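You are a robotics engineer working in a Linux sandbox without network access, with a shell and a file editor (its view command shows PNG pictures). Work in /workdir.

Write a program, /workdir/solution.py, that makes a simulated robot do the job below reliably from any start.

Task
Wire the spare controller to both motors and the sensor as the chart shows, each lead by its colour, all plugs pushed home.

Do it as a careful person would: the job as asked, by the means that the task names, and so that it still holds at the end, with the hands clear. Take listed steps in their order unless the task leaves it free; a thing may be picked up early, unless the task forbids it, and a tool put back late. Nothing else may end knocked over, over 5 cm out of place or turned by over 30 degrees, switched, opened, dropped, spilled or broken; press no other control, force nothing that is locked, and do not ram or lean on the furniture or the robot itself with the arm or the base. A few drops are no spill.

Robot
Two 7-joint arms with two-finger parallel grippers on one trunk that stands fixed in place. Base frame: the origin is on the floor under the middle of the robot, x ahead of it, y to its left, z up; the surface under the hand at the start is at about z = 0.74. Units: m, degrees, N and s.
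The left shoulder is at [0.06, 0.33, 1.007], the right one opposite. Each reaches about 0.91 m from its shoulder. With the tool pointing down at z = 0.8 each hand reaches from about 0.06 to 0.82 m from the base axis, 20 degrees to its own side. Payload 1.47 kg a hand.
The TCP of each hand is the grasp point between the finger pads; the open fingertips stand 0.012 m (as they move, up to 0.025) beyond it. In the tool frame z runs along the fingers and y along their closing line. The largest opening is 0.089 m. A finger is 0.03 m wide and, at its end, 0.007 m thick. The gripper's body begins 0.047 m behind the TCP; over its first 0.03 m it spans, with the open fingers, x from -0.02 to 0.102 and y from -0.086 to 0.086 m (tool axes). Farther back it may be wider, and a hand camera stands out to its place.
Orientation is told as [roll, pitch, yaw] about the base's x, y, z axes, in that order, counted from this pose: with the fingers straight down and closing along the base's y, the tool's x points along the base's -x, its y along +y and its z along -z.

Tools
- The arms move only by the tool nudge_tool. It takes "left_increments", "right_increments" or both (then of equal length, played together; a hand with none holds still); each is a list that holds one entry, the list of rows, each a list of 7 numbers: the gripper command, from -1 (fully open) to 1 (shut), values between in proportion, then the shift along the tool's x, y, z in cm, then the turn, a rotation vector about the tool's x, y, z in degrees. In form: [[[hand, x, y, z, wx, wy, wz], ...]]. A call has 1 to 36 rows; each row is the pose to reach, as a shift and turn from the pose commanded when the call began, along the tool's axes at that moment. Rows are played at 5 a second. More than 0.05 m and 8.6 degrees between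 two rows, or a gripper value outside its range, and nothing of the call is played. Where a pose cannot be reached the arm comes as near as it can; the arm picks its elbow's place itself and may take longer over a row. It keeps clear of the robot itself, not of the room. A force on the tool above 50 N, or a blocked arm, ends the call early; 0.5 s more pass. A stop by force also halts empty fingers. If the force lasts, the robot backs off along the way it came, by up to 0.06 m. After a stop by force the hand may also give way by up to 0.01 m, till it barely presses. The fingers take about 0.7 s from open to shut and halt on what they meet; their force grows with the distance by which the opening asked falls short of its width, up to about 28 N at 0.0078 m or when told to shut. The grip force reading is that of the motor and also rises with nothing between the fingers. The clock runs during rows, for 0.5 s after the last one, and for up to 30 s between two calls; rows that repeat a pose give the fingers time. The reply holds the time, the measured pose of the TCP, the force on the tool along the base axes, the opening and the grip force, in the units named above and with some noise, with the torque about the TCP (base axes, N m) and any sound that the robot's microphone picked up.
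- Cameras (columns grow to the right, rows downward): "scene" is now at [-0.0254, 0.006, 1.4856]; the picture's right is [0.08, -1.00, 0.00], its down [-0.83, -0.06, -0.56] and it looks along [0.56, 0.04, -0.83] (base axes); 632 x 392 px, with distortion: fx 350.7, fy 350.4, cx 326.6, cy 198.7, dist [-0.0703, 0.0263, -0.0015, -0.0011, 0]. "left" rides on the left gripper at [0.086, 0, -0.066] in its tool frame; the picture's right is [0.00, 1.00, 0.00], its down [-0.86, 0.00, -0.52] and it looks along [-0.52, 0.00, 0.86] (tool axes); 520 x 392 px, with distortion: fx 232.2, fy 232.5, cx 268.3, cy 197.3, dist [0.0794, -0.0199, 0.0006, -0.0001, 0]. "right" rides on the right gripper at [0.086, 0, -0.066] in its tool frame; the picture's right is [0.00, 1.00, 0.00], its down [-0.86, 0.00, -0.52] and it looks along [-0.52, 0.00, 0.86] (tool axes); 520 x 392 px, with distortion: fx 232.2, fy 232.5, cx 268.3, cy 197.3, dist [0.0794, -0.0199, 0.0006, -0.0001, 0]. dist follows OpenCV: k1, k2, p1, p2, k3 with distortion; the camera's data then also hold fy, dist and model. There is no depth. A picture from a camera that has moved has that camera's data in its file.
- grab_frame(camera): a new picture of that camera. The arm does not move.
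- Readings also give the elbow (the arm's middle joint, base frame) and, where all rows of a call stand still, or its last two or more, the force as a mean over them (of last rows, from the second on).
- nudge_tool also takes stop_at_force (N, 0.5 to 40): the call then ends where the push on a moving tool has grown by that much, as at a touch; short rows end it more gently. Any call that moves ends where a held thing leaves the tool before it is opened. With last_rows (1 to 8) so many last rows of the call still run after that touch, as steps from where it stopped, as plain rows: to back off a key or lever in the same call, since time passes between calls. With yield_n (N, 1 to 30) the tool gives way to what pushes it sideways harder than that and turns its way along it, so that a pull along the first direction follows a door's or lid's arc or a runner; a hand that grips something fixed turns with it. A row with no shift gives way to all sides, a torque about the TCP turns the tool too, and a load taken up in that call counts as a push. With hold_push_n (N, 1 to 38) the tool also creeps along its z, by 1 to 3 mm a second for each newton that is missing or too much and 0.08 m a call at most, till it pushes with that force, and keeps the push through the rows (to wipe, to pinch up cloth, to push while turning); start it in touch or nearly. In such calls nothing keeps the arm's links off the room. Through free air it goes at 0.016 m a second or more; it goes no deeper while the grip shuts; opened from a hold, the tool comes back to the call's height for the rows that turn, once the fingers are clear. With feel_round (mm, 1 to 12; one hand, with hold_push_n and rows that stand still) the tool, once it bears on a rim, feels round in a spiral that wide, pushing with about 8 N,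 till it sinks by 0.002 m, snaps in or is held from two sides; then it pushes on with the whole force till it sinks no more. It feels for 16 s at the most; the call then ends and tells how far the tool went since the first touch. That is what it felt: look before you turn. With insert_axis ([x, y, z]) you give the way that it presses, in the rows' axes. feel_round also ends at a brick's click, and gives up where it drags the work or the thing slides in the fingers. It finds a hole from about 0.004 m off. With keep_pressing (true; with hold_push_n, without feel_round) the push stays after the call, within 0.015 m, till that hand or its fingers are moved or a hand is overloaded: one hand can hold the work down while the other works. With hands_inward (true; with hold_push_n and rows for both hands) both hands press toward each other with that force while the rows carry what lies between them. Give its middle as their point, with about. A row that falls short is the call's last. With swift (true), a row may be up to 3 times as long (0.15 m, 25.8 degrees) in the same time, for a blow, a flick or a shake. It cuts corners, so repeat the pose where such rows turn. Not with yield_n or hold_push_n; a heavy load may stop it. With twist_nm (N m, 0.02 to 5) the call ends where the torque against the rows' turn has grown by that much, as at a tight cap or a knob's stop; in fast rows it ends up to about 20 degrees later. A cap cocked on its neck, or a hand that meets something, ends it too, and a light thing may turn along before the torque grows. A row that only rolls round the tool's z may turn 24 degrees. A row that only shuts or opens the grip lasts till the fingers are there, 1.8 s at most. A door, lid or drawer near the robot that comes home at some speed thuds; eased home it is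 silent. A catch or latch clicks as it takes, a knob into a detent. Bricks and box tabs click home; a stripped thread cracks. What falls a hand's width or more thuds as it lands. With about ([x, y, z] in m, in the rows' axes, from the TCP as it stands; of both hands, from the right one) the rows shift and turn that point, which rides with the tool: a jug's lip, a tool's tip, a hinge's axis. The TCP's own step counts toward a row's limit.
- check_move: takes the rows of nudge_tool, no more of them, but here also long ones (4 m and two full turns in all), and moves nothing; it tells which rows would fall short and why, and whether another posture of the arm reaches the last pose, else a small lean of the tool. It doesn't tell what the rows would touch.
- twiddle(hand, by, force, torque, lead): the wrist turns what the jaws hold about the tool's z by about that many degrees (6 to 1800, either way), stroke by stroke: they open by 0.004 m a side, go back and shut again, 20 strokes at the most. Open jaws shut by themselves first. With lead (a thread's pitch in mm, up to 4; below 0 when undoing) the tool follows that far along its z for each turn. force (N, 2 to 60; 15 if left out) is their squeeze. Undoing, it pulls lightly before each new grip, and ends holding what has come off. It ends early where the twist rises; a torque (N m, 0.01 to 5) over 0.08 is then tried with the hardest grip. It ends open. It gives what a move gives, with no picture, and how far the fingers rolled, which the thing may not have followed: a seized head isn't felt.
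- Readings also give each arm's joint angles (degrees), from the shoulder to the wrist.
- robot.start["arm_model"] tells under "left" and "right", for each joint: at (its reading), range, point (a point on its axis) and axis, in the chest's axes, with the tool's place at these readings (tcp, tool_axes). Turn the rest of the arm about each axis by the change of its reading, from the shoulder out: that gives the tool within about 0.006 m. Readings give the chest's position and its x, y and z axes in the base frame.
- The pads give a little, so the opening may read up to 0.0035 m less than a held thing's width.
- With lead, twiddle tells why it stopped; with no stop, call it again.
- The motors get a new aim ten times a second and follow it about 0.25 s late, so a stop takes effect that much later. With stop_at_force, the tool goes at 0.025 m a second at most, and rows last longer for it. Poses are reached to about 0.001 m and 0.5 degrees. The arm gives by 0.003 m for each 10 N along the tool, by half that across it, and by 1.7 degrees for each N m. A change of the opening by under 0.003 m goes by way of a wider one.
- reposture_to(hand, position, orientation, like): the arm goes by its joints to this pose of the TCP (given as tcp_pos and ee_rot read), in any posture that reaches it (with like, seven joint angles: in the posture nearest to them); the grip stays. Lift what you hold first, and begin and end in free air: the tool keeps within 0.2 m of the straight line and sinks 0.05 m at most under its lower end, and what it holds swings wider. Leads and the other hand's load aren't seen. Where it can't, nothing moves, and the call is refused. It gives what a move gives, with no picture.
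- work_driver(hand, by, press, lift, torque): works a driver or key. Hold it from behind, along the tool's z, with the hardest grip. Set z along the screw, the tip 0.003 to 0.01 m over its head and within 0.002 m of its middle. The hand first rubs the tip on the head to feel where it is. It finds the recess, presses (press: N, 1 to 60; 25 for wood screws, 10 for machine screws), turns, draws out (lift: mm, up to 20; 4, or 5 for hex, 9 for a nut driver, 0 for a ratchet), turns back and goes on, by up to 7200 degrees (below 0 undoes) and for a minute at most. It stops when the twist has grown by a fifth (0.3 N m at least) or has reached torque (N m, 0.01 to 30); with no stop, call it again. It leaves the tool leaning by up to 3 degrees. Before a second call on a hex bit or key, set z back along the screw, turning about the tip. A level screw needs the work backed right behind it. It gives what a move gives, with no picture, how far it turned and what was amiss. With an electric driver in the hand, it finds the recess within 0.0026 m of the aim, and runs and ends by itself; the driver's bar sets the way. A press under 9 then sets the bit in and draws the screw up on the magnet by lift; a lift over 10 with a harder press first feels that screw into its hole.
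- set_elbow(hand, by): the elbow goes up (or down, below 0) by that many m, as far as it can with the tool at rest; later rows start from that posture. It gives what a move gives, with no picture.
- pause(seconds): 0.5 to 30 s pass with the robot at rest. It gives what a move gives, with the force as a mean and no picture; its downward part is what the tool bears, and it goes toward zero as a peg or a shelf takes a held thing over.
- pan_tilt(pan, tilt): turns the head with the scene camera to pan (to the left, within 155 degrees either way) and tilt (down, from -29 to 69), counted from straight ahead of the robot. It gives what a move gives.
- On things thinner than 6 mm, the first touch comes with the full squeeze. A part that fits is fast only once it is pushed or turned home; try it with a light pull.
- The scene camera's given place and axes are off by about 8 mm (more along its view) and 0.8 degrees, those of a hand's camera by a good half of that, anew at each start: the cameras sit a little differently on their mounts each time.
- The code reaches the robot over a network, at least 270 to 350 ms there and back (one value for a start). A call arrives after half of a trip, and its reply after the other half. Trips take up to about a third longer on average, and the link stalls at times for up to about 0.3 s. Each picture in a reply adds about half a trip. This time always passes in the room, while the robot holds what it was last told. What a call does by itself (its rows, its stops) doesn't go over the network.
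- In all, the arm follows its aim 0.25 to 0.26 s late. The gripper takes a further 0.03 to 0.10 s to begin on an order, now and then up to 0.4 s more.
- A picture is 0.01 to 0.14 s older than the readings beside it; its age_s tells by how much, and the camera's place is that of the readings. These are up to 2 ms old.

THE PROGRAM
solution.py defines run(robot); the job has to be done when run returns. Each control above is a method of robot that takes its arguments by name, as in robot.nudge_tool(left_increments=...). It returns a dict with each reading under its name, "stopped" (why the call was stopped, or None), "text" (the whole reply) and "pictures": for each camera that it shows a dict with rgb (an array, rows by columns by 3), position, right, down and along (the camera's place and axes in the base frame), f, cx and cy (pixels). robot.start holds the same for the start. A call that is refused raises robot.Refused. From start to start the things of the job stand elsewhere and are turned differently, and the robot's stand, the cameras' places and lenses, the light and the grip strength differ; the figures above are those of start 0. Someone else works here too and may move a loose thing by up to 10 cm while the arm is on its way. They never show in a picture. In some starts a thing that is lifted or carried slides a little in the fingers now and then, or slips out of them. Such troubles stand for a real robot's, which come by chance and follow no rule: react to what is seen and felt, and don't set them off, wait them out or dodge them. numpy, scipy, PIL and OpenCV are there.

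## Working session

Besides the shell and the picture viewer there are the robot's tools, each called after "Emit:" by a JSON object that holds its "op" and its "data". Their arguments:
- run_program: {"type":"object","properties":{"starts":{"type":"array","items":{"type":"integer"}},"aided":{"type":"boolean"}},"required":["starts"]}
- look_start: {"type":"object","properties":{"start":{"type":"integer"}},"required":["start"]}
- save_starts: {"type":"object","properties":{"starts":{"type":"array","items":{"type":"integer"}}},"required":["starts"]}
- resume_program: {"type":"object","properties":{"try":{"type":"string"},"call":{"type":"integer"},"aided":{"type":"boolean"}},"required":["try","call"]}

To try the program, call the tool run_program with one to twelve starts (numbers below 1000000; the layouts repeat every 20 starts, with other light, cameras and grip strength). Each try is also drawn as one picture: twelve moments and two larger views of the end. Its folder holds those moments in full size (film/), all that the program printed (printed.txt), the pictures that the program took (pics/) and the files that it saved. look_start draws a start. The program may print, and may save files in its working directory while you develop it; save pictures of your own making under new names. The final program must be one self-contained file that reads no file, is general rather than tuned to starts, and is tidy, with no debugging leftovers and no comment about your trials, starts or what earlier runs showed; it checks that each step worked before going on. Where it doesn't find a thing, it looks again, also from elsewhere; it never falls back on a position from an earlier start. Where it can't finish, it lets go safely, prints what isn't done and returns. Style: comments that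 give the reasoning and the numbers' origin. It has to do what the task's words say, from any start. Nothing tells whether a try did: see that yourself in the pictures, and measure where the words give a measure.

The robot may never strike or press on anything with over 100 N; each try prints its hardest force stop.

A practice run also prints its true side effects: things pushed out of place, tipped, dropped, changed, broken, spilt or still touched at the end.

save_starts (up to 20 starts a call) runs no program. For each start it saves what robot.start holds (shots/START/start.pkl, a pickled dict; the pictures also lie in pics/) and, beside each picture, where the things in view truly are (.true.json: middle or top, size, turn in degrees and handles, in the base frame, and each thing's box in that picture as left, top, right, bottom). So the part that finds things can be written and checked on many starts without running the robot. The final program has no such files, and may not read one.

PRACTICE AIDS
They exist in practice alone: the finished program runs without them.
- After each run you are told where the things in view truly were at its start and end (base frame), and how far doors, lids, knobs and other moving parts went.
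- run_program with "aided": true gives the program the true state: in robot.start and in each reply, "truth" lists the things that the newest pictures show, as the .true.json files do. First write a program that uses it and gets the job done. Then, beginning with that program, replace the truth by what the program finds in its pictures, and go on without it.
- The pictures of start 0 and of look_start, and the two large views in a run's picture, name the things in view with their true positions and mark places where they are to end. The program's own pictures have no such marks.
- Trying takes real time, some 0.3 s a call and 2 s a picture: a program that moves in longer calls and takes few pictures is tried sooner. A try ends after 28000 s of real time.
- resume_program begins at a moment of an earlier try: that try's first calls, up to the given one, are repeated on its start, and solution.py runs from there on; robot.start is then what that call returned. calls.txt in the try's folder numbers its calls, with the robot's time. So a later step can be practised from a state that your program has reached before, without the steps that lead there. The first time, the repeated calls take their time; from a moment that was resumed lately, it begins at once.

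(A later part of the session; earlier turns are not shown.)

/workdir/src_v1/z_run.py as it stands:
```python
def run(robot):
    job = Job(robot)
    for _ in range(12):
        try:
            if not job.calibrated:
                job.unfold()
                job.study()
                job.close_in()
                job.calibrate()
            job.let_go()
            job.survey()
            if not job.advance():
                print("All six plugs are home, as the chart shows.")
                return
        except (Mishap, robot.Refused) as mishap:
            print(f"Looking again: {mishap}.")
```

```bash
cd /workdir && ls src dev runs | head -150 && wc -l src/* && cat dev/mk.sh
```

```text
dev:
base.py
cam.py
core.py
e0.pkl
e0cal.npz
ed.py
exp1.py
hh.py
inject.py
jt.py
kin.py
log.py
mk.sh
mont.py
plan.py
pv.py
rec.py
res.py
show.sh
slide.py
sum.sh
sv.py
t1.py
t2.py
t3.py
t4.py
t5.py
t6.py
t7.py
t8.py
wrap.py

runs:
002_start1
003_start0
004_start0
005_start0
006_start0
006_start13
006_start4
006_start9
007_start0
007_start13
007_start9
008_start20
009_start21
009_start24
009_start25
009_start29
009_start33
009_start36
010_start22
010_start23
010_start26
010_start27
010_start28
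010_start29
010_start30
010_start31
010_start32
010_start33
010_start34
010_start35
011_start37
011_start38
011_start39
011_start42
011_start43
011_start46
011_start54
011_start55
012_start43
013_start43
014_start43
015_start40
015_start41
015_start44
015_start49
015_start51
015_start52
016_start44

src:
a_head.py
b_view.py
c_leads.py
d_rig.py
e_plan.py
f_job.py
z_run.py
  122 src/a_head.py
  260 src/b_view.py
  231 src/c_leads.py
  145 src/d_rig.py
  109 src/e_plan.py
  503 src/f_job.py
   22 src/z_run.py
 1392 total
#!/bin/bash
# usage: mk.sh [extra files]
cd /workdir
cat src/a_head.py dev/log.py src/[b-f]_*.py > dev/core.py
cat dev/core.py src/z_run.py "$@" dev/wrap.py > solution.py
python3 -c "import ast;ast.parse(open('solution.py').read())"
```

```bash
cd /workdir && cat src/a_head.py src/d_rig.py src/e_plan.py
```

```text
"""Wire the controller to the two motors and the sensor as the wiring chart shows.

1. The head camera finds the test board and reads the chart.
2. Both hand cameras look at the sockets from several sides.  That fixes the board
   and each camera's place on its hand to a fraction of a millimetre.
3. The leads are surveyed from above.  A lead is carried by both plugs, one in each
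   hand, so that no loose end is dragged through the others.  A lead that lies on
   the next one, or where the next one's loop will fall, is first laid aside.
4. Each plug is felt into its socket, pushed home and tried with a light pull.
   The survey is repeated after every step and every mishap, till all six are home.

Lengths are in m, angles in degrees, forces in N.  Once the board is found, places
are in the board frame: origin on the table under the middle of the controller's
front, x into that front, y to the left, z up.  A hand's frame sits at its TCP and
has these same axes when the fingers point down and close along y.  A plug's frame
sits in the middle of its body, with x along the pin.
"""
import collections
import contextlib
import itertools

import cv2
import numpy as np
from scipy import ndimage, optimize, sparse
from scipy.sparse import csgraph
from scipy.spatial import cKDTree
from scipy.spatial.distance import cdist
from scipy.spatial.transform import Rotation

# The parts' own sizes, triangulated from hand-camera pictures.
DEVICES = ("WINCH", "CATCH", "SENSOR")  # left to right; on the chart, top to bottom
PORTS = ("port 1", "port 2", "port 3", "port 4")
SOCKET_Y = dict(zip(DEVICES + PORTS, (0.155, -0.140, -0.220, 0.057, 0.019, -0.019, -0.057)))
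SOCKET_Z = 0.038
HOLE_RADIUS, RING_RADIUS = 0.0029, 0.0037
CONTROLLER_SPAN = (-0.0835, 0.0835)
DEVICE_SPANS = ((0.121, 0.189), (-0.169, -0.111), (-0.249, -0.191))
PLATE_TOP, BOX_TOP, BOX_DEPTH = 0.012, 0.064, 0.070
BOARD_SOLIDS = np.array([  # lowest and highest corner of the plate, the boxes, the motors
    [[-0.008, -0.257, 0], [0.078, 0.197, PLATE_TOP]],
    [[0, -0.249, 0], [BOX_DEPTH, 0.189, BOX_TOP]],
    [[0.025, -0.249, 0], [0.065, 0.195, 0.097]]])
BODY_HALF = np.array([0.014, 0.0065, 0.0065])  # a plug's body, with rounded edges
BODY_ROUNDING = 0.0015
PIN_TIP, BOOT_END = 0.024, -0.022  # along the plug
CABLE_LENGTH, CABLE_RADIUS = 0.278, 0.002  # from boot to boot
COLOURS = ("red", "yellow", "blue")

# The chart's print, from the middle of the sheet's foot: y to the left, h up the sheet.
CHART_LEAN = 26
CHART_LABEL_H = (0.223, 0.155, 0.085)
CHART_PORT_H = (0.202, 0.161, 0.119, 0.077)
CHART_PORT_Y = -0.103

# The robot, from its description.
TABLE_Z = 0.74  # only a first guess; the sockets' height corrects it
SIDES = {"left": 1, "right": -1}
SHOULDER_X, SHOULDER_Y, SHOULDER_Z = 0.06, 0.33, 1.007
HAND_TO_TOOL = np.array([-1.0, 1.0, -1.0])  # the tool's x and z point the other way
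FULL_OPENING = 0.089
FINGER_TIP, FINGER_HALF_WIDTH, FINGER_THICKNESS = 0.025, 0.015, 0.007


class Mishap(Exception):
    """A step did not go as planned: let go, look again and plan anew."""


# ------------------------------------------------------------------------- geometry

class Pose:
    """A rigid frame; a @ b chains two, and pose(points) carries points out of it."""

    def __init__(self, p=(0, 0, 0), rot=np.eye(3)):
        self.p, self.rot = np.array(p, float), rot

    @classmethod
    def of(cls, x=0, y=0, z=0, yaw=0, pitch=0, roll=0):
        turn = Rotation.from_euler("ZYX", [yaw, pitch, roll], degrees=True)
        return cls((x, y, z), turn.as_matrix())

    def __matmul__(self, other):
        return Pose(self(other.p), self.rot @ other.rot)

    def __call__(self, points):
        return np.asarray(points, float) @ self.rot.T + self.p

    def inverse(self):
        return Pose(-self.rot.T @ self.p, self.rot.T)

    def shifted(self, x=0, y=0, z=0):
        return Pose(self.p + (x, y, z), self.rot)

    def at_height(self, z):
        return self.shifted(z=z - self.p[2])

    def numbers(self):
        """x, y, z, yaw, pitch, roll, as Pose.of takes them."""
        return np.r_[self.p, Rotation.from_matrix(self.rot).as_euler("ZYX", degrees=True)]

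    @property
    def yaw(self):
        return np.degrees(np.arctan2(self.rot[1, 0], self.rot[0, 0]))

    @property
    def turn(self):
        return Rotation.from_matrix(self.rot).as_rotvec(degrees=True)


def lattice(x, y, z):
    """All combinations of the coordinates, as points; single values add no dimension."""
    return np.squeeze(np.stack(np.meshgrid(x, y, z, indexing="ij"), -1))


def socket_point(name):
    return np.array([0, SOCKET_Y[name], SOCKET_Z])


def seat(name, gap=0.0):
    """The pose of a plug in that socket, with this gap between its body and the box."""
    return Pose(socket_point(name)).shifted(x=-BODY_HALF[0] - gap)


# ------------------------------------------------------------------------ the robot

OPENING = 0.024  # 5 mm of air a side, and room beside a plug in the next port
TIP_HEIGHT = 0.0015  # of the fingertips above the table, when they take a plug
# A plug in the hand: the body stands 7 mm out of the fingers, so that they stay off the box.
GRIP = Pose((FINGER_HALF_WIDTH + 0.007 - BODY_HALF[0], 0, BODY_HALF[2] - TIP_HEIGHT - FINGER_TIP))
ROW_TURN, MOST_ROWS = 8.0, 36  # within nudge_tool's limits
FAST, CARRY, SLOW = 0.04, 0.02, 0.008  # per row


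def stroke(x, rows):
    """Even rows that take a hand that far along its x."""
    return [Pose((x * (i + 1) / rows, 0, 0)) for i in range(rows)]


class Load:
    """A plug in the fingers: grip is its pose in the hand, marks how it showed at first."""

    def __init__(self, plug, grip):
        x, _, z, _, pitch, _ = grip.numbers()  # closing centres it and squares it up
        self.plug, self.grip, self.marks = plug, Pose.of(x, 0, z, 0, pitch), None


class Hand:
    def __init__(self, side):
        self.side, self.sign = side, SIDES[side]
        self.opening = OPENING  # as commanded
        self.mount = Pose()  # the camera's true pose in its told one
        self.camera = None  # its told pose in the hand
        self.load = None  # the plug that it holds


class Rig:
    """The two arms and their cameras, in the board's frame once that is known."""

    def __init__(self, robot):
        self.robot, self.reply, self.frame = robot, robot.start, Pose()
        self.hands = self.left, self.right = Hand("left"), Hand("right")

    def other(self, hand):
        return self.right if hand is self.left else self.left

    @property
    def loaded(self):
        return [hand for hand in self.hands if hand.load]

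    def reading(self, hand, name):
        return self.reply[f"{hand.side}_{name}"]

    def pose(self, hand):
        in_base = Pose.of(*self.reading(hand, "tcp_pos"), *self.reading(hand, "ee_rot")[::-1])
        return self.frame.inverse() @ in_base

    def held(self, hand):
        """The pose of the plug in that hand."""
        return self.pose(hand) @ hand.load.grip

    def picture(self, camera):
        return self.robot.grab_frame(camera=camera)["pictures"][camera]

    def look(self, hand):
        view = View(self.picture(hand.side), self.frame, hand.mount)
        pose = self.pose(hand)
        hand.camera = hand.camera or (self.frame @ pose).inverse() @ view.told
        inner = self.reading(hand, "grip_width") / 2
        finger = np.concatenate([  # its tip, its thicker shank, its knuckle
            lattice((-0.016, 0.016), (inner, inner + thickness), z).reshape(-1, 3)
            for thickness, z in ((0.008, -0.026), (0.013, -0.012), (0.026, 0.04))])
        for mirror in ((1, 1, 1), (1, -1, 1)):
            view.hide(pose(finger * mirror))
        return view

    def play(self, paths, **options):
        """One call: for each hand its rows, as poses counted from where it stands."""
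        for hand, path in paths.items():
            grip = 1 - 2 * hand.opening / FULL_OPENING
            options[f"{hand.side}_increments"] = [[
                np.r_[grip, 100 * row.p * HAND_TO_TOOL, row.turn * HAND_TO_TOOL].tolist()
                for row in path]]
        self.reply = self.robot.nudge_tool(**options)
        return self.reply["stopped"]

    def move(self, routes, step=FAST, **options):
        """Take each hand through its poses, in step with the other; tells why it stopped."""
        def numbers(hand, pose):
            values = pose.numbers()  # each wrist has its long way round to its own side
            values[3] = (values[3] - 80 * hand.sign + 180) % 360 - 180 + 80 * hand.sign
            return values

        corners = np.array([[numbers(hand, pose) for pose in [self.pose(hand), *route]]
                            for hand, route in routes.items()]).swapaxes(0, 1)
        rows = []
        for a, b in zip(corners, corners[1:]):
            shift, turn = (np.linalg.norm(part, axis=1).max() for part in np.hsplit(b - a, 2))
            count = int(max(shift / step, 1.2 * turn / ROW_TURN)) + 1
            rows += [a + (b - a) * (i + 1) / count for i in range(count)]
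        rows.append(rows[-1])  # time to come to rest
        origin = corners[0]
        while rows:
            # A rotation vector cannot tell more than half a turn.
            batch = list(itertools.takewhile(lambda row: abs(row - origin)[:, 3].max() < 150,
                                             rows[:MOST_ROWS]))
            stopped = self.play({hand: [Pose.of(*origin[i]).inverse() @ Pose.of(*row[i])
                                        for row in batch]
                                 for i, hand in enumerate(routes)}, **options)
            if stopped:
                return stopped
            origin, rows = batch[-1], rows[len(batch):]
        return None

    def miss(self, hand, goal):
        """How far a hand is off, counting a degree as a millimetre."""
        off = goal.inverse() @ self.pose(hand)
        return max(np.linalg.norm(off.p), 0.001 * np.linalg.norm(off.turn))

    def roughly(self, routes, step=FAST):
        """Move through free air, as near to the poses as the arms can."""
        stopped = self.move(routes, step)
        if stopped:
            raise Mishap(stopped)

    def go(self, routes, step=FAST, within=0.006):
        """Move through free air, and correct till every hand is that near its last pose."""
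        for _ in range(4):
            self.roughly(routes, step)
            routes = {hand: route[-1:] for hand, route in routes.items()
                      if self.miss(hand, route[-1]) > within}
            if not routes or "out of reach" in self.reply["text"]:
                break
        for hand, (goal,) in routes.items():
            if self.miss(hand, goal) > within + 0.002:
                raise Mishap(f"the {hand.side} hand does not reach its place")

    def lift_elbow(self, hand):
        """A tightly folded arm keeps clear of itself only with the upper arm near upright."""
        too_low = SHOULDER_Z + 0.275 - self.reading(hand, "elbow")[2]  # it is 0.3 m long
        if self.reading(hand, "joint angles")[3] > 145 and too_low > 0.02:
            self.reply = self.robot.set_elbow(hand=hand.side, by=too_low)

    def set_fingers(self, hands, opening):
        for hand in hands:
            hand.opening = opening
        return self.play({hand: [Pose()] * 3 for hand in hands})


# ------------------------------------------------------------------------- planning

GRIPPER_SOLIDS = np.array([  # fingertips, shanks, knuckles, body, camera; at OPENING
    [[-0.015, -0.019, -0.025], [0.015, 0.019, -0.012]],
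    [[-0.016, -0.032, -0.012], [0.016, 0.032, 0.015]],
    [[-0.020, -0.050, 0.015], [0.020, 0.050, 0.047]],
    [[-0.038, -0.063, 0.065], [0.038, 0.063, 0.200]],
    [[-0.102, -0.045, 0.047], [0.020, 0.045, 0.120]]])
GRIPPER_POINTS = np.concatenate([lattice(*np.linspace(low, high, 4).T).reshape(-1, 3)
                                 for low, high in GRIPPER_SOLIDS])
# Where the open fingertips come down beside a plug, in the plug's frame.
FINGER_PRINTS = lattice(np.linspace(-FINGER_HALF_WIDTH, FINGER_HALF_WIDTH, 11) - GRIP.p[0],
                        np.outer((-1, 1), np.linspace(0.011, 0.019, 5)).ravel(), 0).reshape(-1, 3)
PLUG_SOLIDS = np.array([[-BODY_HALF, BODY_HALF],  # the body; the boot and the pin
                        [(BOOT_END, -0.003, -0.003), (PIN_TIP, 0.003, 0.003)]])
PLUG_AXIS = lattice((BOOT_END, 0, PIN_TIP), 0, 0)
LOOK = Pose.of(0.02, 0, 0.075, 0, 15)  # from a grasp, to see the plug from nearly above
BACK_ROW = (-0.17, -0.185, -0.2)  # x of plugs laid aside: behind the wired leads' loops
ANY_ROW = (-0.05, -0.07, -0.09, -0.11, -0.13, -0.15, *BACK_ROW)
HAND_SPAN = 0.17  # between hands side by side; their bodies touch at 0.126
HANG_BEHIND, HANG_BELOW = 0.10, 0.29  # the tip of a dangling plug, from its mate held level


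def table_places(rows, span):
    """Poses for a left and a right plug that far apart, all along these rows."""
    return [[Pose((x, y + side * span / 2, BODY_HALF[2])) for side in (1, -1)]
            for x in rows for y in np.arange(-0.4, 0.25, 0.01)]


def clearance(points, solids):
    """The least distance from any of the points to any of the boxes."""
    points = points[:, None]
    outside = np.maximum(np.maximum(solids[:, 0] - points, points - solids[:, 1]), 0)
    return np.linalg.norm(outside, axis=-1).min()


def hands_clearance(one, other):
    between = one.inverse() @ other
    return min(clearance(frame(GRIPPER_POINTS), GRIPPER_SOLIDS)
               for frame in (between, between.inverse()))


def grasp_pose(plug_pose, tip_height=TIP_HEIGHT):
    """Where a hand takes a plug.  A roll is left out: the closing fingers right it."""
    x, y, z, yaw, pitch, _ = plug_pose.numbers()
    grasp = Pose.of(x, y, z, yaw, np.clip(pitch, -20, 20)) @ GRIP.inverse()
    return grasp.shifted(z=max(0, tip_height - grasp(GRIPPER_POINTS)[:, 2].min()))


def loop_between(one, other):
    """Where the cable comes to lie behind two plugs: a cubic arc of the cable's length."""
    t = np.linspace(0, 1, 60)[:, None]
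    for handle in np.arange(0.0, 0.2, 0.004):
        a, b = one([(BOOT_END, 0, 0), (BOOT_END - handle, 0, 0)])
        d, c = other([(BOOT_END, 0, 0), (BOOT_END - handle, 0, 0)])
        arc = (1 - t) ** 3 * a + 3 * (1 - t) ** 2 * t * b + 3 * (1 - t) * t ** 2 * c + t ** 3 * d
        if np.linalg.norm(np.diff(arc, axis=0), axis=1).sum() > CABLE_LENGTH:
            break
    return arc


def has_slack(one, other):
    """Whether the cable joins two plugs with 3.5 cm to spare for a bend at either end."""
    bend = (BOOT_END - 0.035, 0, 0)
    return np.linalg.norm(one(bend) - other(bend)) < CABLE_LENGTH - 2 * 0.035


def plan_distance(points, others):
    """The least distance between two sets of points, seen from above."""
    return min((cdist(points[:, :2], np.atleast_2d(other)[:, :2]).min() for other in others),
               default=np.inf)


def in_the_way(lead, leads, sockets):
    """The wholly loose leads to be laid aside before this one is wired, lowest first.

    They are those on top of it, those with a plug where its loop will fall, and
    whatever lies on these in turn, which may be the lead itself.
    """
    loop = loop_between(*map(seat, sockets))[:, :2].astype(np.float32)
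    movable = [other for other in leads if len(other.loose) == 2]
    blocking = [other for other in movable if other is not lead and (other.lies_on(lead) or any(
        cv2.pointPolygonTest(loop, plug.pose.p[:2], True) > -0.02 for plug in other.loose))]
    for lower in blocking:
        blocking += [other for other in movable if other not in blocking and other.lies_on(lower)]
    return blocking


def crowding(poses, lead, leads, wanted=None):
    """How bad it is to lay plugs of a lead down at these poses; 1 weighs as a metre's carry.

    Plugs must be easy to pick up again, and the loop must not bury a plug or the
    wanted lead.  Crossing another cable only settles which lead is lifted first.
    """
    def nearness(points, others, enough):
        return max(0.0, 1 - plan_distance(points, others) / enough)

    others = [other for other in leads if other is not lead]
    plugs = [plug.pose(PLUG_AXIS) for other in others for plug in other.plugs]
    prints = np.concatenate([pose(np.r_[FINGER_PRINTS, PLUG_AXIS]) for pose in poses])
    cost = 8 * nearness(prints, plugs, 0.025) + 4 * nearness(prints, [o.cable for o in others], 0.014)
    if len(poses) == 2:
        loop = loop_between(*poses)
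        cost += 2 * nearness(loop, plugs, 0.025)
        cost += sum((4 if other is wanted else 1) * nearness(loop, [other.cable], 0.02)
                    for other in others if other.loose)
    return cost
```

```bash
cd /workdir && cat src/f_job.py src/z_run.py
```

```text
# -------------------------------------------------------------------------- the job

CARRY_Z, FREE_Z = 0.07, 0.11  # of a carried plug; of an empty hand on its way
RUN_UP = 0.04  # the last, forward part of a carry, which lets the cable trail straight
# The left hand's resting place in the base frame (x, y, z, yaw), and the joint angles there
# with the elbow swung 40 degrees outward, by the arm's model.  From that posture the whole
# work space is reached without a joint coming to its end.  The right arm mirrors it.
REST = np.array([0.45, 0.45, 1.08, 30])
REST_JOINTS = [-120, 34, 122, 111, -28, 89, -142]


class Job(Rig):
    def __init__(self, robot):
        super().__init__(robot)
        self.wiring, self.leads, self.views, self.calibrated = None, [], [], False
        self.bad_places = []  # (hand, where the plug lay that it failed to take)
        self.proven = collections.Counter()  # by socket: how often its plug was felt to be home
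        self.laid_aside = 0

    # ---- looking

    def head_views(self):
        """Pictures from the head: as it stands, then turned to one side and the other."""
        yield self.picture("scene")
        for pan, tilt in ((0, 52), (-20, 55), (20, 55), (0, 42), (0, 65)):
            self.reply = self.robot.pan_tilt(pan=pan, tilt=tilt)
            yield self.picture("scene")

    def rest(self):
        """Draw the hands clear of the work and the head's sight, and undo the elbows' drift."""
        places = {hand: REST * (1, hand.sign, 1, hand.sign) for hand in self.hands}
        goals = {hand: self.frame.inverse() @ Pose.of(*place) for hand, place in places.items()}
        self.roughly({hand: [self.pose(hand).at_height(goal.p[2]), goal]
                      for hand, goal in goals.items()})
        for hand, (x, y, z, yaw) in places.items():
            if abs(np.subtract(self.reading(hand, "joint angles"), REST_JOINTS)).max() > 15:
                with contextlib.suppress(self.robot.Refused):  # most places are reached anyhow
                    self.reply = self.robot.reposture_to(hand=hand.side, position=[x, y, z],
                                                         orientation=[0, 0, yaw], like=REST_JOINTS)

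    def study(self):
        """Find the board and read the chart."""
        guesses = guess_grid(np.arange(0.3, 0.8, 0.015), np.arange(-0.4, 0.4, 0.015), TABLE_Z,
                             np.arange(-40, 41, 8))
        board = None
        for picture in self.head_views():
            board = board or find_board(View(picture), guesses, 0.015)
            self.wiring = board and read_chart(View(picture, board))
            if self.wiring:
                self.frame = board
                return
        raise Mishap("the chart cannot be read" if board else "the board is not to be seen")

    def close_in(self):
        """The head may be 5 cm off: find the board from the hands before they come near it."""
        near = np.arange(-0.08, 0.081, 0.008)
        for x in (-0.03, -0.07, 0.01):
            self.roughly({hand: [Pose.of(x, 0.09 * hand.sign - 0.03, 0.23, 0, -15)]
                          for hand in self.hands})
            boards = [find_board(self.look(hand), guess_grid(near, near, 0, (-4, 0, 4)), 0.008)
                      for hand in self.hands]
            if all(boards) and np.linalg.norm(boards[0].p - boards[1].p) < 0.04:
                self.frame = self.frame @ Pose.of(*np.mean([board.numbers() for board in boards], 0))
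                return
        raise Mishap("the hands do not see the board")

    def calibrate(self):
        """Fix the board and both cameras' mounts from the sockets, seen from five sides."""
        stands = ((-0.075, 0.15, 0, -12, 0), (-0.06, 0.09, 25, -15, -12), (-0.04, 0.085, 0, -30, 0),
                  (-0.06, 0.09, -25, -15, 12), (-0.05, 0.08, 0, 0, 0))
        sightings = []
        for x, z, *turn in stands:
            self.roughly({hand: [Pose.of(x, 0.115 * hand.sign - 0.02, z, *turn)]
                          for hand in self.hands})
            for hand in self.hands:
                view = self.look(hand)
                known = any(side == hand.side for side, *_ in sightings)
                seen = find_sockets(view, 0.008 if known else 0.028)
                log("sockets", hand.side, list(seen))
                if seen:
                    sightings.append((hand.side, view, [socket_point(name) for name in seen],
                                      list(seen.values())))
            if sightings:
                self.frame, mounts, miss = adjust(
                    sightings, self.frame, {hand.side: hand.mount for hand in self.hands})
                log("adjust", self.frame.numbers()[:4], mounts["left"].numbers(), mounts["right"].numbers(), miss)
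                for hand in self.hands:
                    hand.mount = mounts[hand.side]
        sides = [side for side, *_ in sightings]
        if min(sides.count(side) for side in SIDES) < 3 or miss > 0.6:
            raise Mishap("the sockets do not show well enough")
        self.calibrated = True

    def survey(self):
        """See all three leads from above with both hands; from elsewhere if need be."""
        self.views = []
        for x, y in ((0, 0), (-0.03, -0.14), (0.03, 0.12)):
            # Pitched 20 degrees, a camera has the whole strip of table beside its fingers.
            self.roughly({hand: [Pose.of(x - 0.045, y + 0.1 * hand.sign - 0.04, 0.22, 0, 20)]
                          for hand in self.hands})
            self.views += [self.look(hand) for hand in self.hands]
            found = [find_plugs(self.views, colour, self.wiring[colour]) for colour in COLOURS]
            if all(len(plugs) == 2 for plugs in found):
                break
        self.leads = []
        for plugs in filter(None, found):
            if len(plugs) == 1:  # the mate is buried or hangs over the edge, somewhere behind
                plugs.append(Plug(plugs[0].colour, plugs[0].pose @ Pose((-0.1, 0, 0)), seen=False))
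            middle = (plugs[0].boot + plugs[1].boot) / 2
            nearest = np.argmin([np.linalg.norm(view.pose.p - middle) for view in self.views])
            self.leads.append(Lead(plugs, self.views[nearest]))

    def on_table(self, pose):
        """Whether the last survey showed wood all round this place."""
        around = np.arange(-0.03, 0.031, 0.005)
        points = pose.p * (1, 1, 0) + lattice(around, around, 0)
        return np.max([view.sample(view.wood * view.unhidden, points) for view in self.views], 0).mean() > 0.7

    # ---- moving about

    def reaches(self, hand, pose):
        """By check_move, a hand that points down gets 0.68 m from its shoulder, and turns
        from the arm's line by 25 degrees inward and by over 250 outward."""
        in_base = self.frame @ pose
        x, y = in_base.p[:2] - (SHOULDER_X, SHOULDER_Y * hand.sign)
        outward = hand.sign * (in_base.yaw - np.degrees(np.arctan2(y, x)))
        return 0.22 < np.hypot(x, y) < 0.68 and (outward + 25) % 360 < 25 + 250

    def rise(self, hands):
        """Lift empty hands clear of all plugs and cables, and a little away from the boxes."""
        low = {hand: self.pose(hand) for hand in hands if self.pose(hand).p[2] < FREE_Z - 0.01}
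        if low:
            self.roughly({hand: [pose.shifted(x=-0.006).at_height(FREE_Z)]
                          for hand, pose in low.items()}, CARRY)

    def step_aside(self, idle, goal):
        """Take an empty hand well away from where the other one is going."""
        self.rise([idle])
        aside = max(idle.sign * self.pose(idle).p[1], idle.sign * goal.p[1] + 0.27,
                    idle.sign * self.pose(self.other(idle)).p[1] + 0.2)
        if aside > idle.sign * self.pose(idle).p[1]:
            self.roughly({idle: [Pose.of(-0.08, idle.sign * aside, 0.2, 20 * idle.sign)]})

    def travel(self, hand, goal):
        """Take an empty hand to goal, over everything on the table."""
        if not self.other(hand).load:
            self.step_aside(self.other(hand), goal)
        self.rise([hand])
        self.go({hand: [goal.at_height(max(FREE_Z, goal.p[2])), goal]})
        self.lift_elbow(hand)

    def make_room(self, holder, grasp):
        """Shift the hand with a plug as little as will let the other hand make this grasp.

        Tells whether it moved, for then the cable may have moved the other plug.
        """
        here = self.pose(holder)
        level = Pose.of(yaw=here.yaw)

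        def fits(pose, margin):
            apart = pose.p - grasp.p
            # Midway to where the hands stand side by side, they must be clear as well.
            midway = Pose.of(*(apart + (0, 0.163 * holder.sign, 0)) / 2, pose.yaw / 2)
            return (holder.sign * apart[1] > 0.1 and np.linalg.norm(apart) < CABLE_LENGTH - 0.03
                    and self.reaches(holder, pose)
                    and hands_clearance(pose, grasp) > margin
                    and hands_clearance(pose, grasp @ LOOK) > margin
                    and hands_clearance(midway, Pose.of(yaw=grasp.yaw / 2)) > 0.015
                    and clearance(pose(GRIPPER_POINTS), BOARD_SOLIDS) > 0.01
                    and clearance((pose @ GRIP)(PLUG_AXIS), BOARD_SOLIDS) > 0.006)

        if fits(here, 0.018):
            return False
        steps = np.arange(-0.3, 0.301, 0.01)
        for shift in sorted(lattice(steps, steps, 0).reshape(-1, 3), key=np.linalg.norm):
            if fits(level.shifted(*(here.p + shift)), 0.032):
                self.go({holder: [level.shifted(*(here.p + shift))]}, SLOW)
                return True
        raise Mishap("there is no room for both hands")

    # ---- handling a plug

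    def can_take(self, hand, plug, margin=0.002):
        """Whether the hand gets to this plug untouched, and has not failed on it twice."""
        grasp = grasp_pose(plug.pose)
        prints = plug.pose(FINGER_PRINTS)
        others = [other for lead in self.leads for other in lead.plugs if other is not plug]
        failures = sum(failed is hand and np.linalg.norm(place - plug.pose.p) < 0.01
                       for failed, place in self.bad_places)
        return (plug.seen and failures < 2 and self.reaches(hand, grasp)
                and clearance(grasp(GRIPPER_POINTS), BOARD_SOLIDS) > 0.001 + margin
                and all(clearance(other.pose.inverse()(prints), PLUG_SOLIDS) > margin
                        for other in others))

    def relocate(self, view, plug, within):
        """Find a loose plug again, at most that far from where it was."""
        guesses = [guess for _, guess in plug_candidates(view, plug.colour)
                   if np.linalg.norm((guess.p - plug.pose.p)[:2]) < within]
        fits = [fit_plug([view], plug.colour, pin_forward([view], plug.colour, guess), (0.01, 0.01, 0.001, 30, 2, 2)) for guess in guesses]
        pose, overlap = max(fits, key=lambda fit: fit[1], default=(None, 0))
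        log("again", pose and pose.numbers(), overlap)
        if overlap < 0.55:
            raise Mishap(f"the {plug.colour} plug is no longer where it was")
        plug.pose = pin_forward([view], plug.colour, Pose.of(*pose.p[:2], BODY_HALF[2], pose.yaw))

    def approach(self, hand, plug):
        """Bring the open fingers over a plug; gives the picture taken from above it."""
        other = self.other(hand)
        if other.load:
            self.make_room(other, grasp_pose(plug.pose))
        for _ in range(5):
            self.travel(hand, grasp_pose(plug.pose) @ LOOK)
            above = self.look(hand)
            if not plug.socket:
                self.relocate(above, plug, 0.08 if other.load else 0.015)
            if other.load and self.make_room(other, grasp_pose(plug.pose)):
                continue
            if not self.can_take(hand, plug, margin=0):
                break
            self.go({hand: [grasp_pose(plug.pose).shifted(z=0.024)]}, CARRY, within=0.0015)
            pose, overlap = fit_plug([above, self.look(hand)], plug.colour, plug.pose,
                                     (0.01, 0.01, 0.004, 30, 10, 10))
            x, y, z, yaw, pitch, _ = pose.numbers()
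            log("near", (self.frame @ pose @ Pose((0.001, 0, 0))).numbers(), overlap)
            if overlap > 0.6:
                # The two pictures give height to 1.5 mm and pitch to 4 degrees: flat is likelier.
                flat = z < BODY_HALF[2] + 0.002 and abs(pitch) < 6
                plug.pose = Pose.of(x, y, BODY_HALF[2], yaw) if flat else Pose.of(x, y, z, yaw, pitch)
                if plug.socket:
                    plug.pose = seat(plug.socket, -BODY_HALF[0] - x)
                return above
        raise Mishap(f"the {hand.side} hand cannot get at the {plug.colour} plug")

    def grasp(self, hand, plug):
        above = self.approach(hand, plug)
        # With a cable under a finger, grip the plug higher than the cable is thick.
        prints = plug.pose(FINGER_PRINTS) * (1, 1, 0) + (0, 0, CABLE_RADIUS)
        cable_beside = np.sum(above.sample(sum(above.part.values()), prints) > 0.5) > 2
        grasp = grasp_pose(plug.pose, TIP_HEIGHT + 2 * CABLE_RADIUS * cable_beside)
        log("beside", cable_beside)
        if self.miss(hand, grasp.at_height(self.pose(hand).p[2])) > 0.002:
            self.go({hand: [grasp.shifted(z=0.02)]}, SLOW, within=0.0015)
        if self.move({hand: [grasp]}, 0.004, stop_at_force=4):
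            # Something lies close by: try with 2 mm of air a side.
            self.play({hand: [Pose((0, 0, 0.002))] * 2})
            self.set_fingers([hand], 2 * (BODY_HALF[1] + 0.002))
            if self.move({hand: [grasp]}, 0.001, stop_at_force=4):
                self.play({hand: [Pose((0, 0, 0.001))] * 2})
        if self.pose(hand).p[2] - FINGER_TIP > plug.pose.p[2] + 0.0015:  # about half the body
            raise Mishap(f"the fingers do not get down beside the {plug.colour} plug")
        self.set_fingers([hand], 0)
        hand.load = Load(plug, self.pose(hand).inverse() @ plug.pose)
        self.check_grip(hand)

    def pick(self, hand, plug):
        """Take a plug from the table or out of its socket."""
        try:
            self.grasp(hand, plug)
        except Mishap:
            self.bad_places.append((hand, plug.pose.p))
            raise
        if plug.socket:
            self.draw_out(hand)
        else:
            self.go({hand: [self.pose(hand).shifted(z=0.03)]}, SLOW)

    def check_grip(self, hand):
        """The plug alone must be in the fingers, and lie there as it did when it was taken."""
        load = hand.load
        if abs(self.reading(hand, "grip_width") - 2 * BODY_HALF[1]) > 0.0018:
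            raise Mishap(f"the fingers do not hold the {load.plug.colour} plug squarely")
        view = self.look(hand)
        view.pose = hand.camera @ hand.mount
        seen = held_marks(view, load.plug.colour, load.grip)
        log("marks", hand.side, seen, load.grip.numbers())
        if seen is None:
            raise Mishap(f"the {load.plug.colour} plug does not show in the fingers")
        marks, load.grip.p[1] = seen
        if load.marks is None:
            load.marks = marks
        front, *rear = 0.125 * abs(marks - load.marks)  # the camera's distance
        if front > 0.0025 or min(rear) > 0.004:  # more than feeling round makes up for
            raise Mishap(f"the {load.plug.colour} plug has slid in the fingers")

    def draw_out(self, hand):
        """Pull the held plug straight back till its pin is clear of the boxes."""
        too_near = self.held(hand).p[0] + PIN_TIP + 0.006
        if too_near > 0:
            self.roughly({hand: [self.pose(hand).shifted(x=-too_near)]}, 0.003)
        hand.load.plug.socket = None

    def carry(self, places, run_up=RUN_UP):
        """Carry the held plugs to these poses, ending forward and down so that the loop trails."""
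        routes = {}
        for hand, place in places.items():
            here, goal = self.pose(hand), place @ hand.load.grip.inverse()
            if not self.other(hand).load:
                self.step_aside(self.other(hand), goal)
            backed = here.shifted(x=min(0, -0.05 - here.p[0]))
            routes[hand] = [backed, *(pose.at_height(CARRY_Z - GRIP.p[2])
                                      for pose in (backed, goal.shifted(x=-run_up))), goal]
        self.go(routes, CARRY)

    def lay_down(self, places):
        self.carry({hand: place.shifted(z=0.008) for hand, place in places.items()})
        self.lower()

    def lower(self):
        """Lower the held plugs till they touch, and let them go."""
        self.move({hand: [self.pose(hand).shifted(z=BODY_HALF[2] - self.held(hand).p[2])]
                   for hand in self.loaded}, 0.002, stop_at_force=3)
        self.release(self.loaded)

    def release(self, hands):
        for hand in hands:
            hand.load.plug.pose, hand.load = self.held(hand), None
        self.set_fingers(hands, OPENING)
        self.rise(hands)

    def is_home(self, hand, socket):
        """Whether the plug that was just pushed in is home.

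        Two of three signs must agree: the contact's snap, the hand's place and the boot's
        place in the picture.  Then it must bear a pull of 3 N, a third of what frees it.
        """
        snapped = "snap" in self.reply.get("heard", "")
        felt_gap = seat(socket).p[0] - self.held(hand).p[0]
        seen_gap = boot_gap(self.look(hand), hand.load.plug.colour, socket)
        log("gap", socket, felt_gap, seen_gap, snapped)
        if sum((snapped, abs(felt_gap) < 0.0015, abs(seen_gap) < 0.0025)) < 2:
            return False
        self.play({hand: [Pose()] * 5}, yield_n=1)  # lets the push die away
        if not self.play({hand: stroke(-0.0042, 14)}, stop_at_force=3):
            return False
        return bool(self.play({hand: stroke(0.012, 12)}, stop_at_force=12))

    def plug_in(self, hand, socket):
        """Feel the held plug into its socket and push it home; if need be higher or lower."""
        self.check_grip(hand)
        load = hand.load
        axis = (load.grip.rot[:, 0] * HAND_TO_TOOL).tolist()
        for height, push in ((0, 15), (0.002, 20), (-0.002, 20)):
            self.go({hand: [seat(socket, 0.014).shifted(z=height) @ load.grip.inverse()]},
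                    SLOW, within=0.001)
            self.play({hand: [Pose()] * 10}, hold_push_n=push, feel_round=4, insert_axis=axis)
            if self.is_home(hand, socket):
                load.plug.socket = socket
                self.proven[socket] += 1
                self.release([hand])
                return
            self.draw_out(hand)
        self.proven[socket] = 0
        raise Mishap(f"the {load.plug.colour} plug does not go home in {socket}")

    # ---- handling a lead

    def best_places(self, options, lead, wanted=None):
        """Of these ways to lay down the held plugs, each {hand: pose}, the nearest free one."""
        origin = np.mean([self.held(hand).p[:2] for hand in self.loaded], 0)
        shunned = [place for _, place in self.bad_places]

        def cost(places):
            points = np.array([place.p for place in places.values()])
            return (crowding(list(places.values()), lead, self.leads, wanted)
                    + np.linalg.norm(points[:, :2].mean(0) - origin)
                    + (plan_distance(points, shunned) < 0.04))

        options = [places for places in options if all(
            self.reaches(hand, place) and self.reaches(hand, place.shifted(x=-RUN_UP))
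            and self.on_table(place) for hand, place in places.items())]
        if not options:
            raise Mishap("there is no free place on the table")
        log("place", min(map(cost, options)))
        return min(options, key=cost)

    def put_away(self, rows=ANY_ROW, wanted=None):
        """Lay the held plugs on a free part of the table, at one of these x, pins forward."""
        hand = self.loaded[0]
        lead = next(lead for lead in self.leads if hand.load.plug in lead.plugs)
        if len(self.loaded) == 2:
            options = [dict(zip(self.hands, pair)) for pair in table_places(rows, HAND_SPAN)]
        else:  # laid across its mate, a plug would wind the cable into a loop
            mate = lead.mate(hand.load.plug).pose
            side = 1 if self.held(hand).p[1] > mate.p[1] else -1
            options = [{hand: place} for place, _ in table_places(rows, 0)
                       if side * (place.p[1] - mate.p[1]) > 0.08 and has_slack(place, mate)]
        self.lay_down(self.best_places(options, lead, wanted))

    def hoist(self, hand, lead, rows, wanted):
        """Lift a lead clear by one plug and lay it down elsewhere; dragged, it hooks others."""
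        index = lead.plugs.index(hand.load.plug)

        def above(pose, z):  # for the mate to hang over that place
            return Pose((pose.p[0] + HANG_BEHIND, pose.p[1], z)) @ hand.load.grip.inverse()

        options = [dict(zip(self.hands, pair)) for pair in table_places(rows, 0.14)
                   if self.reaches(hand, pair[index])
                   and self.reaches(hand, above(pair[1 - index], 0))]
        pair = list(self.best_places(options, lead, wanted).values())
        self.step_aside(self.other(hand), max((*pair, *(plug.pose for plug in lead.plugs)),
                                              key=lambda pose: -hand.sign * pose.p[1]))
        clear = HANG_BELOW + 0.05
        if self.move({hand: [above(lead.plugs[1 - index].pose, clear)]}, SLOW, stop_at_force=5):
            raise Mishap(f"the {lead.colour} lead is caught")
        self.roughly({hand: [above(pair[1 - index], z) for z in (clear, HANG_BELOW - 0.02)]
                      + [pair[index].shifted(z=0.02) @ hand.load.grip.inverse()]}, SLOW)
        self.lower()

    def let_go(self):
        """Lay down whatever is still held: on a free place if that works, else where it is."""
        done = [hand for hand in self.loaded if self.reading(hand, "grip_width") < 0.002
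                or self.pose(hand).p[2] < FINGER_TIP + 0.012]
        if done:
            self.release(done)
        try:
            for hand in self.loaded:
                self.draw_out(hand)
            if self.loaded:
                self.put_away()
        except Mishap:
            self.move({hand: [self.pose(hand).shifted(x=-0.02)] for hand in self.loaded}, SLOW)
            self.lower()
        self.rise(self.hands)

    def grips(self, lead):
        """(hand, plug, socket) for the lead's plugs that are to be taken now, in that order.

        Both if both are loose, else one; None if the hands cannot get at them.
        """
        sockets = self.wiring[lead.colour]
        if len(lead.loose) == 2:
            both = list(zip(self.hands, lead.plugs, sockets))
            # The hand that reaches across goes first, and then makes room toward its own side.
            middle = self.frame((lead.plugs[0].pose.p + lead.plugs[1].pose.p) / 2)
            options = [both if middle[1] < 0 else both[::-1]]
        else:
            plug = self.unfinished(lead)[0]
            socket = plug.socket or next(name for name in sockets if name != lead.mate(plug).socket)
            hands = self.hands if socket == sockets[0] else self.hands[::-1]
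            options = [[(hand, plug, socket)] for hand in hands if self.reaches(hand, seat(socket))]
        return next((option for option in options
                     if all(self.can_take(hand, plug) for hand, plug, _ in option)), None)

    def handle(self, lead, in_favour_of=None):
        """Wire a lead, or lay it aside in favour of another; False if it cannot be moved."""
        grips = self.grips(lead)
        if not grips:
            return self.dislodge(lead, BACK_ROW if in_favour_of else ANY_ROW, in_favour_of)
        for hand, plug, _ in grips:
            self.pick(hand, plug)
        if in_favour_of:
            self.put_away(BACK_ROW, in_favour_of)
            self.laid_aside += 1
        else:
            self.carry({hand: seat(socket, 0.022) for hand, _, socket in grips})
            for hand, _, socket in grips:
                self.plug_in(hand, socket)
        return True

    def dislodge(self, lead, rows, wanted):
        """Shift a lead that cannot be taken as it lies; False if no hand gets at either plug."""
        options = [(hand, plug) for hands in (self.hands, self.hands[::-1])
                   for hand, plug in zip(hands, lead.plugs) if self.can_take(hand, plug)]
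        if not (options and lead.loose):
            return False
        hand, plug = min(options, key=lambda option: bool(option[1].socket))
        self.pick(hand, plug)
        if lead.mate(plug).socket:
            self.put_away()
        else:
            self.hoist(hand, lead, rows, wanted)
        return True

    def unfinished(self, lead):
        """The lead's plugs that are not known to be home.

        From above, a gap shows to about 2 mm.  A plug that seems to stand out farther is
        put in once more; after that, the nearer look and the feel of it count.
        """
        return [plug for plug in lead.plugs if not plug.socket or self.proven[plug.socket]
                < (2 if seat(plug.socket).p[0] - plug.pose.p[0] > 0.002 else 1)]

    def advance(self):
        """Take the next step that the survey calls for; False if none is needed or possible."""
        blockers = {lead: in_the_way(lead, self.leads, self.wiring[lead.colour]) if lead.loose
                    else [] for lead in self.leads if self.unfinished(lead)}
        log("STATE", {lead.colour: [other.colour for other in blockers[lead]] for lead in blockers})
        for wanted in sorted(blockers, key=lambda lead: (len(blockers[lead]), len(lead.loose))):
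            # Three leads need two moves aside; far more would mean going round in a circle.
            topmost_first = sorted(blockers[wanted] if self.laid_aside < 6 else [],
                                   key=lambda lower: sum(lead.lies_on(lower) for lead in blockers))
            if any(self.handle(lead, wanted) for lead in topmost_first) or self.handle(wanted):
                return True
        return False

    def missing(self):
        """What is still to be done, by the last survey."""
        if not self.wiring:
            return ["the chart is not read, and no lead is wired"]
        home = [plug.socket for lead in self.leads for plug in lead.plugs
                if plug not in self.unfinished(lead)]
        return [f"no {colour} plug is home in {socket}" for colour, sockets in self.wiring.items()
                for socket in sockets if socket not in home]


def run(robot):
    job = Job(robot)
    for _ in range(30):  # six rounds do as a rule; the rest are for mishaps
        try:
            job.let_go()
            job.rest()
            if not job.calibrated:
                job.study()
                job.close_in()
                job.calibrate()
            job.survey()
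            if not job.advance():
                break
        except (Mishap, robot.Refused) as mishap:
            print(f"Looking again: {mishap}.")
    for step in (job.let_go, job.rest):
        with contextlib.suppress(Mishap, robot.Refused):
            step()
    missing = job.missing()
    print(f"Not done: {'; '.join(missing)}." if missing else "All six plugs are home.")
```

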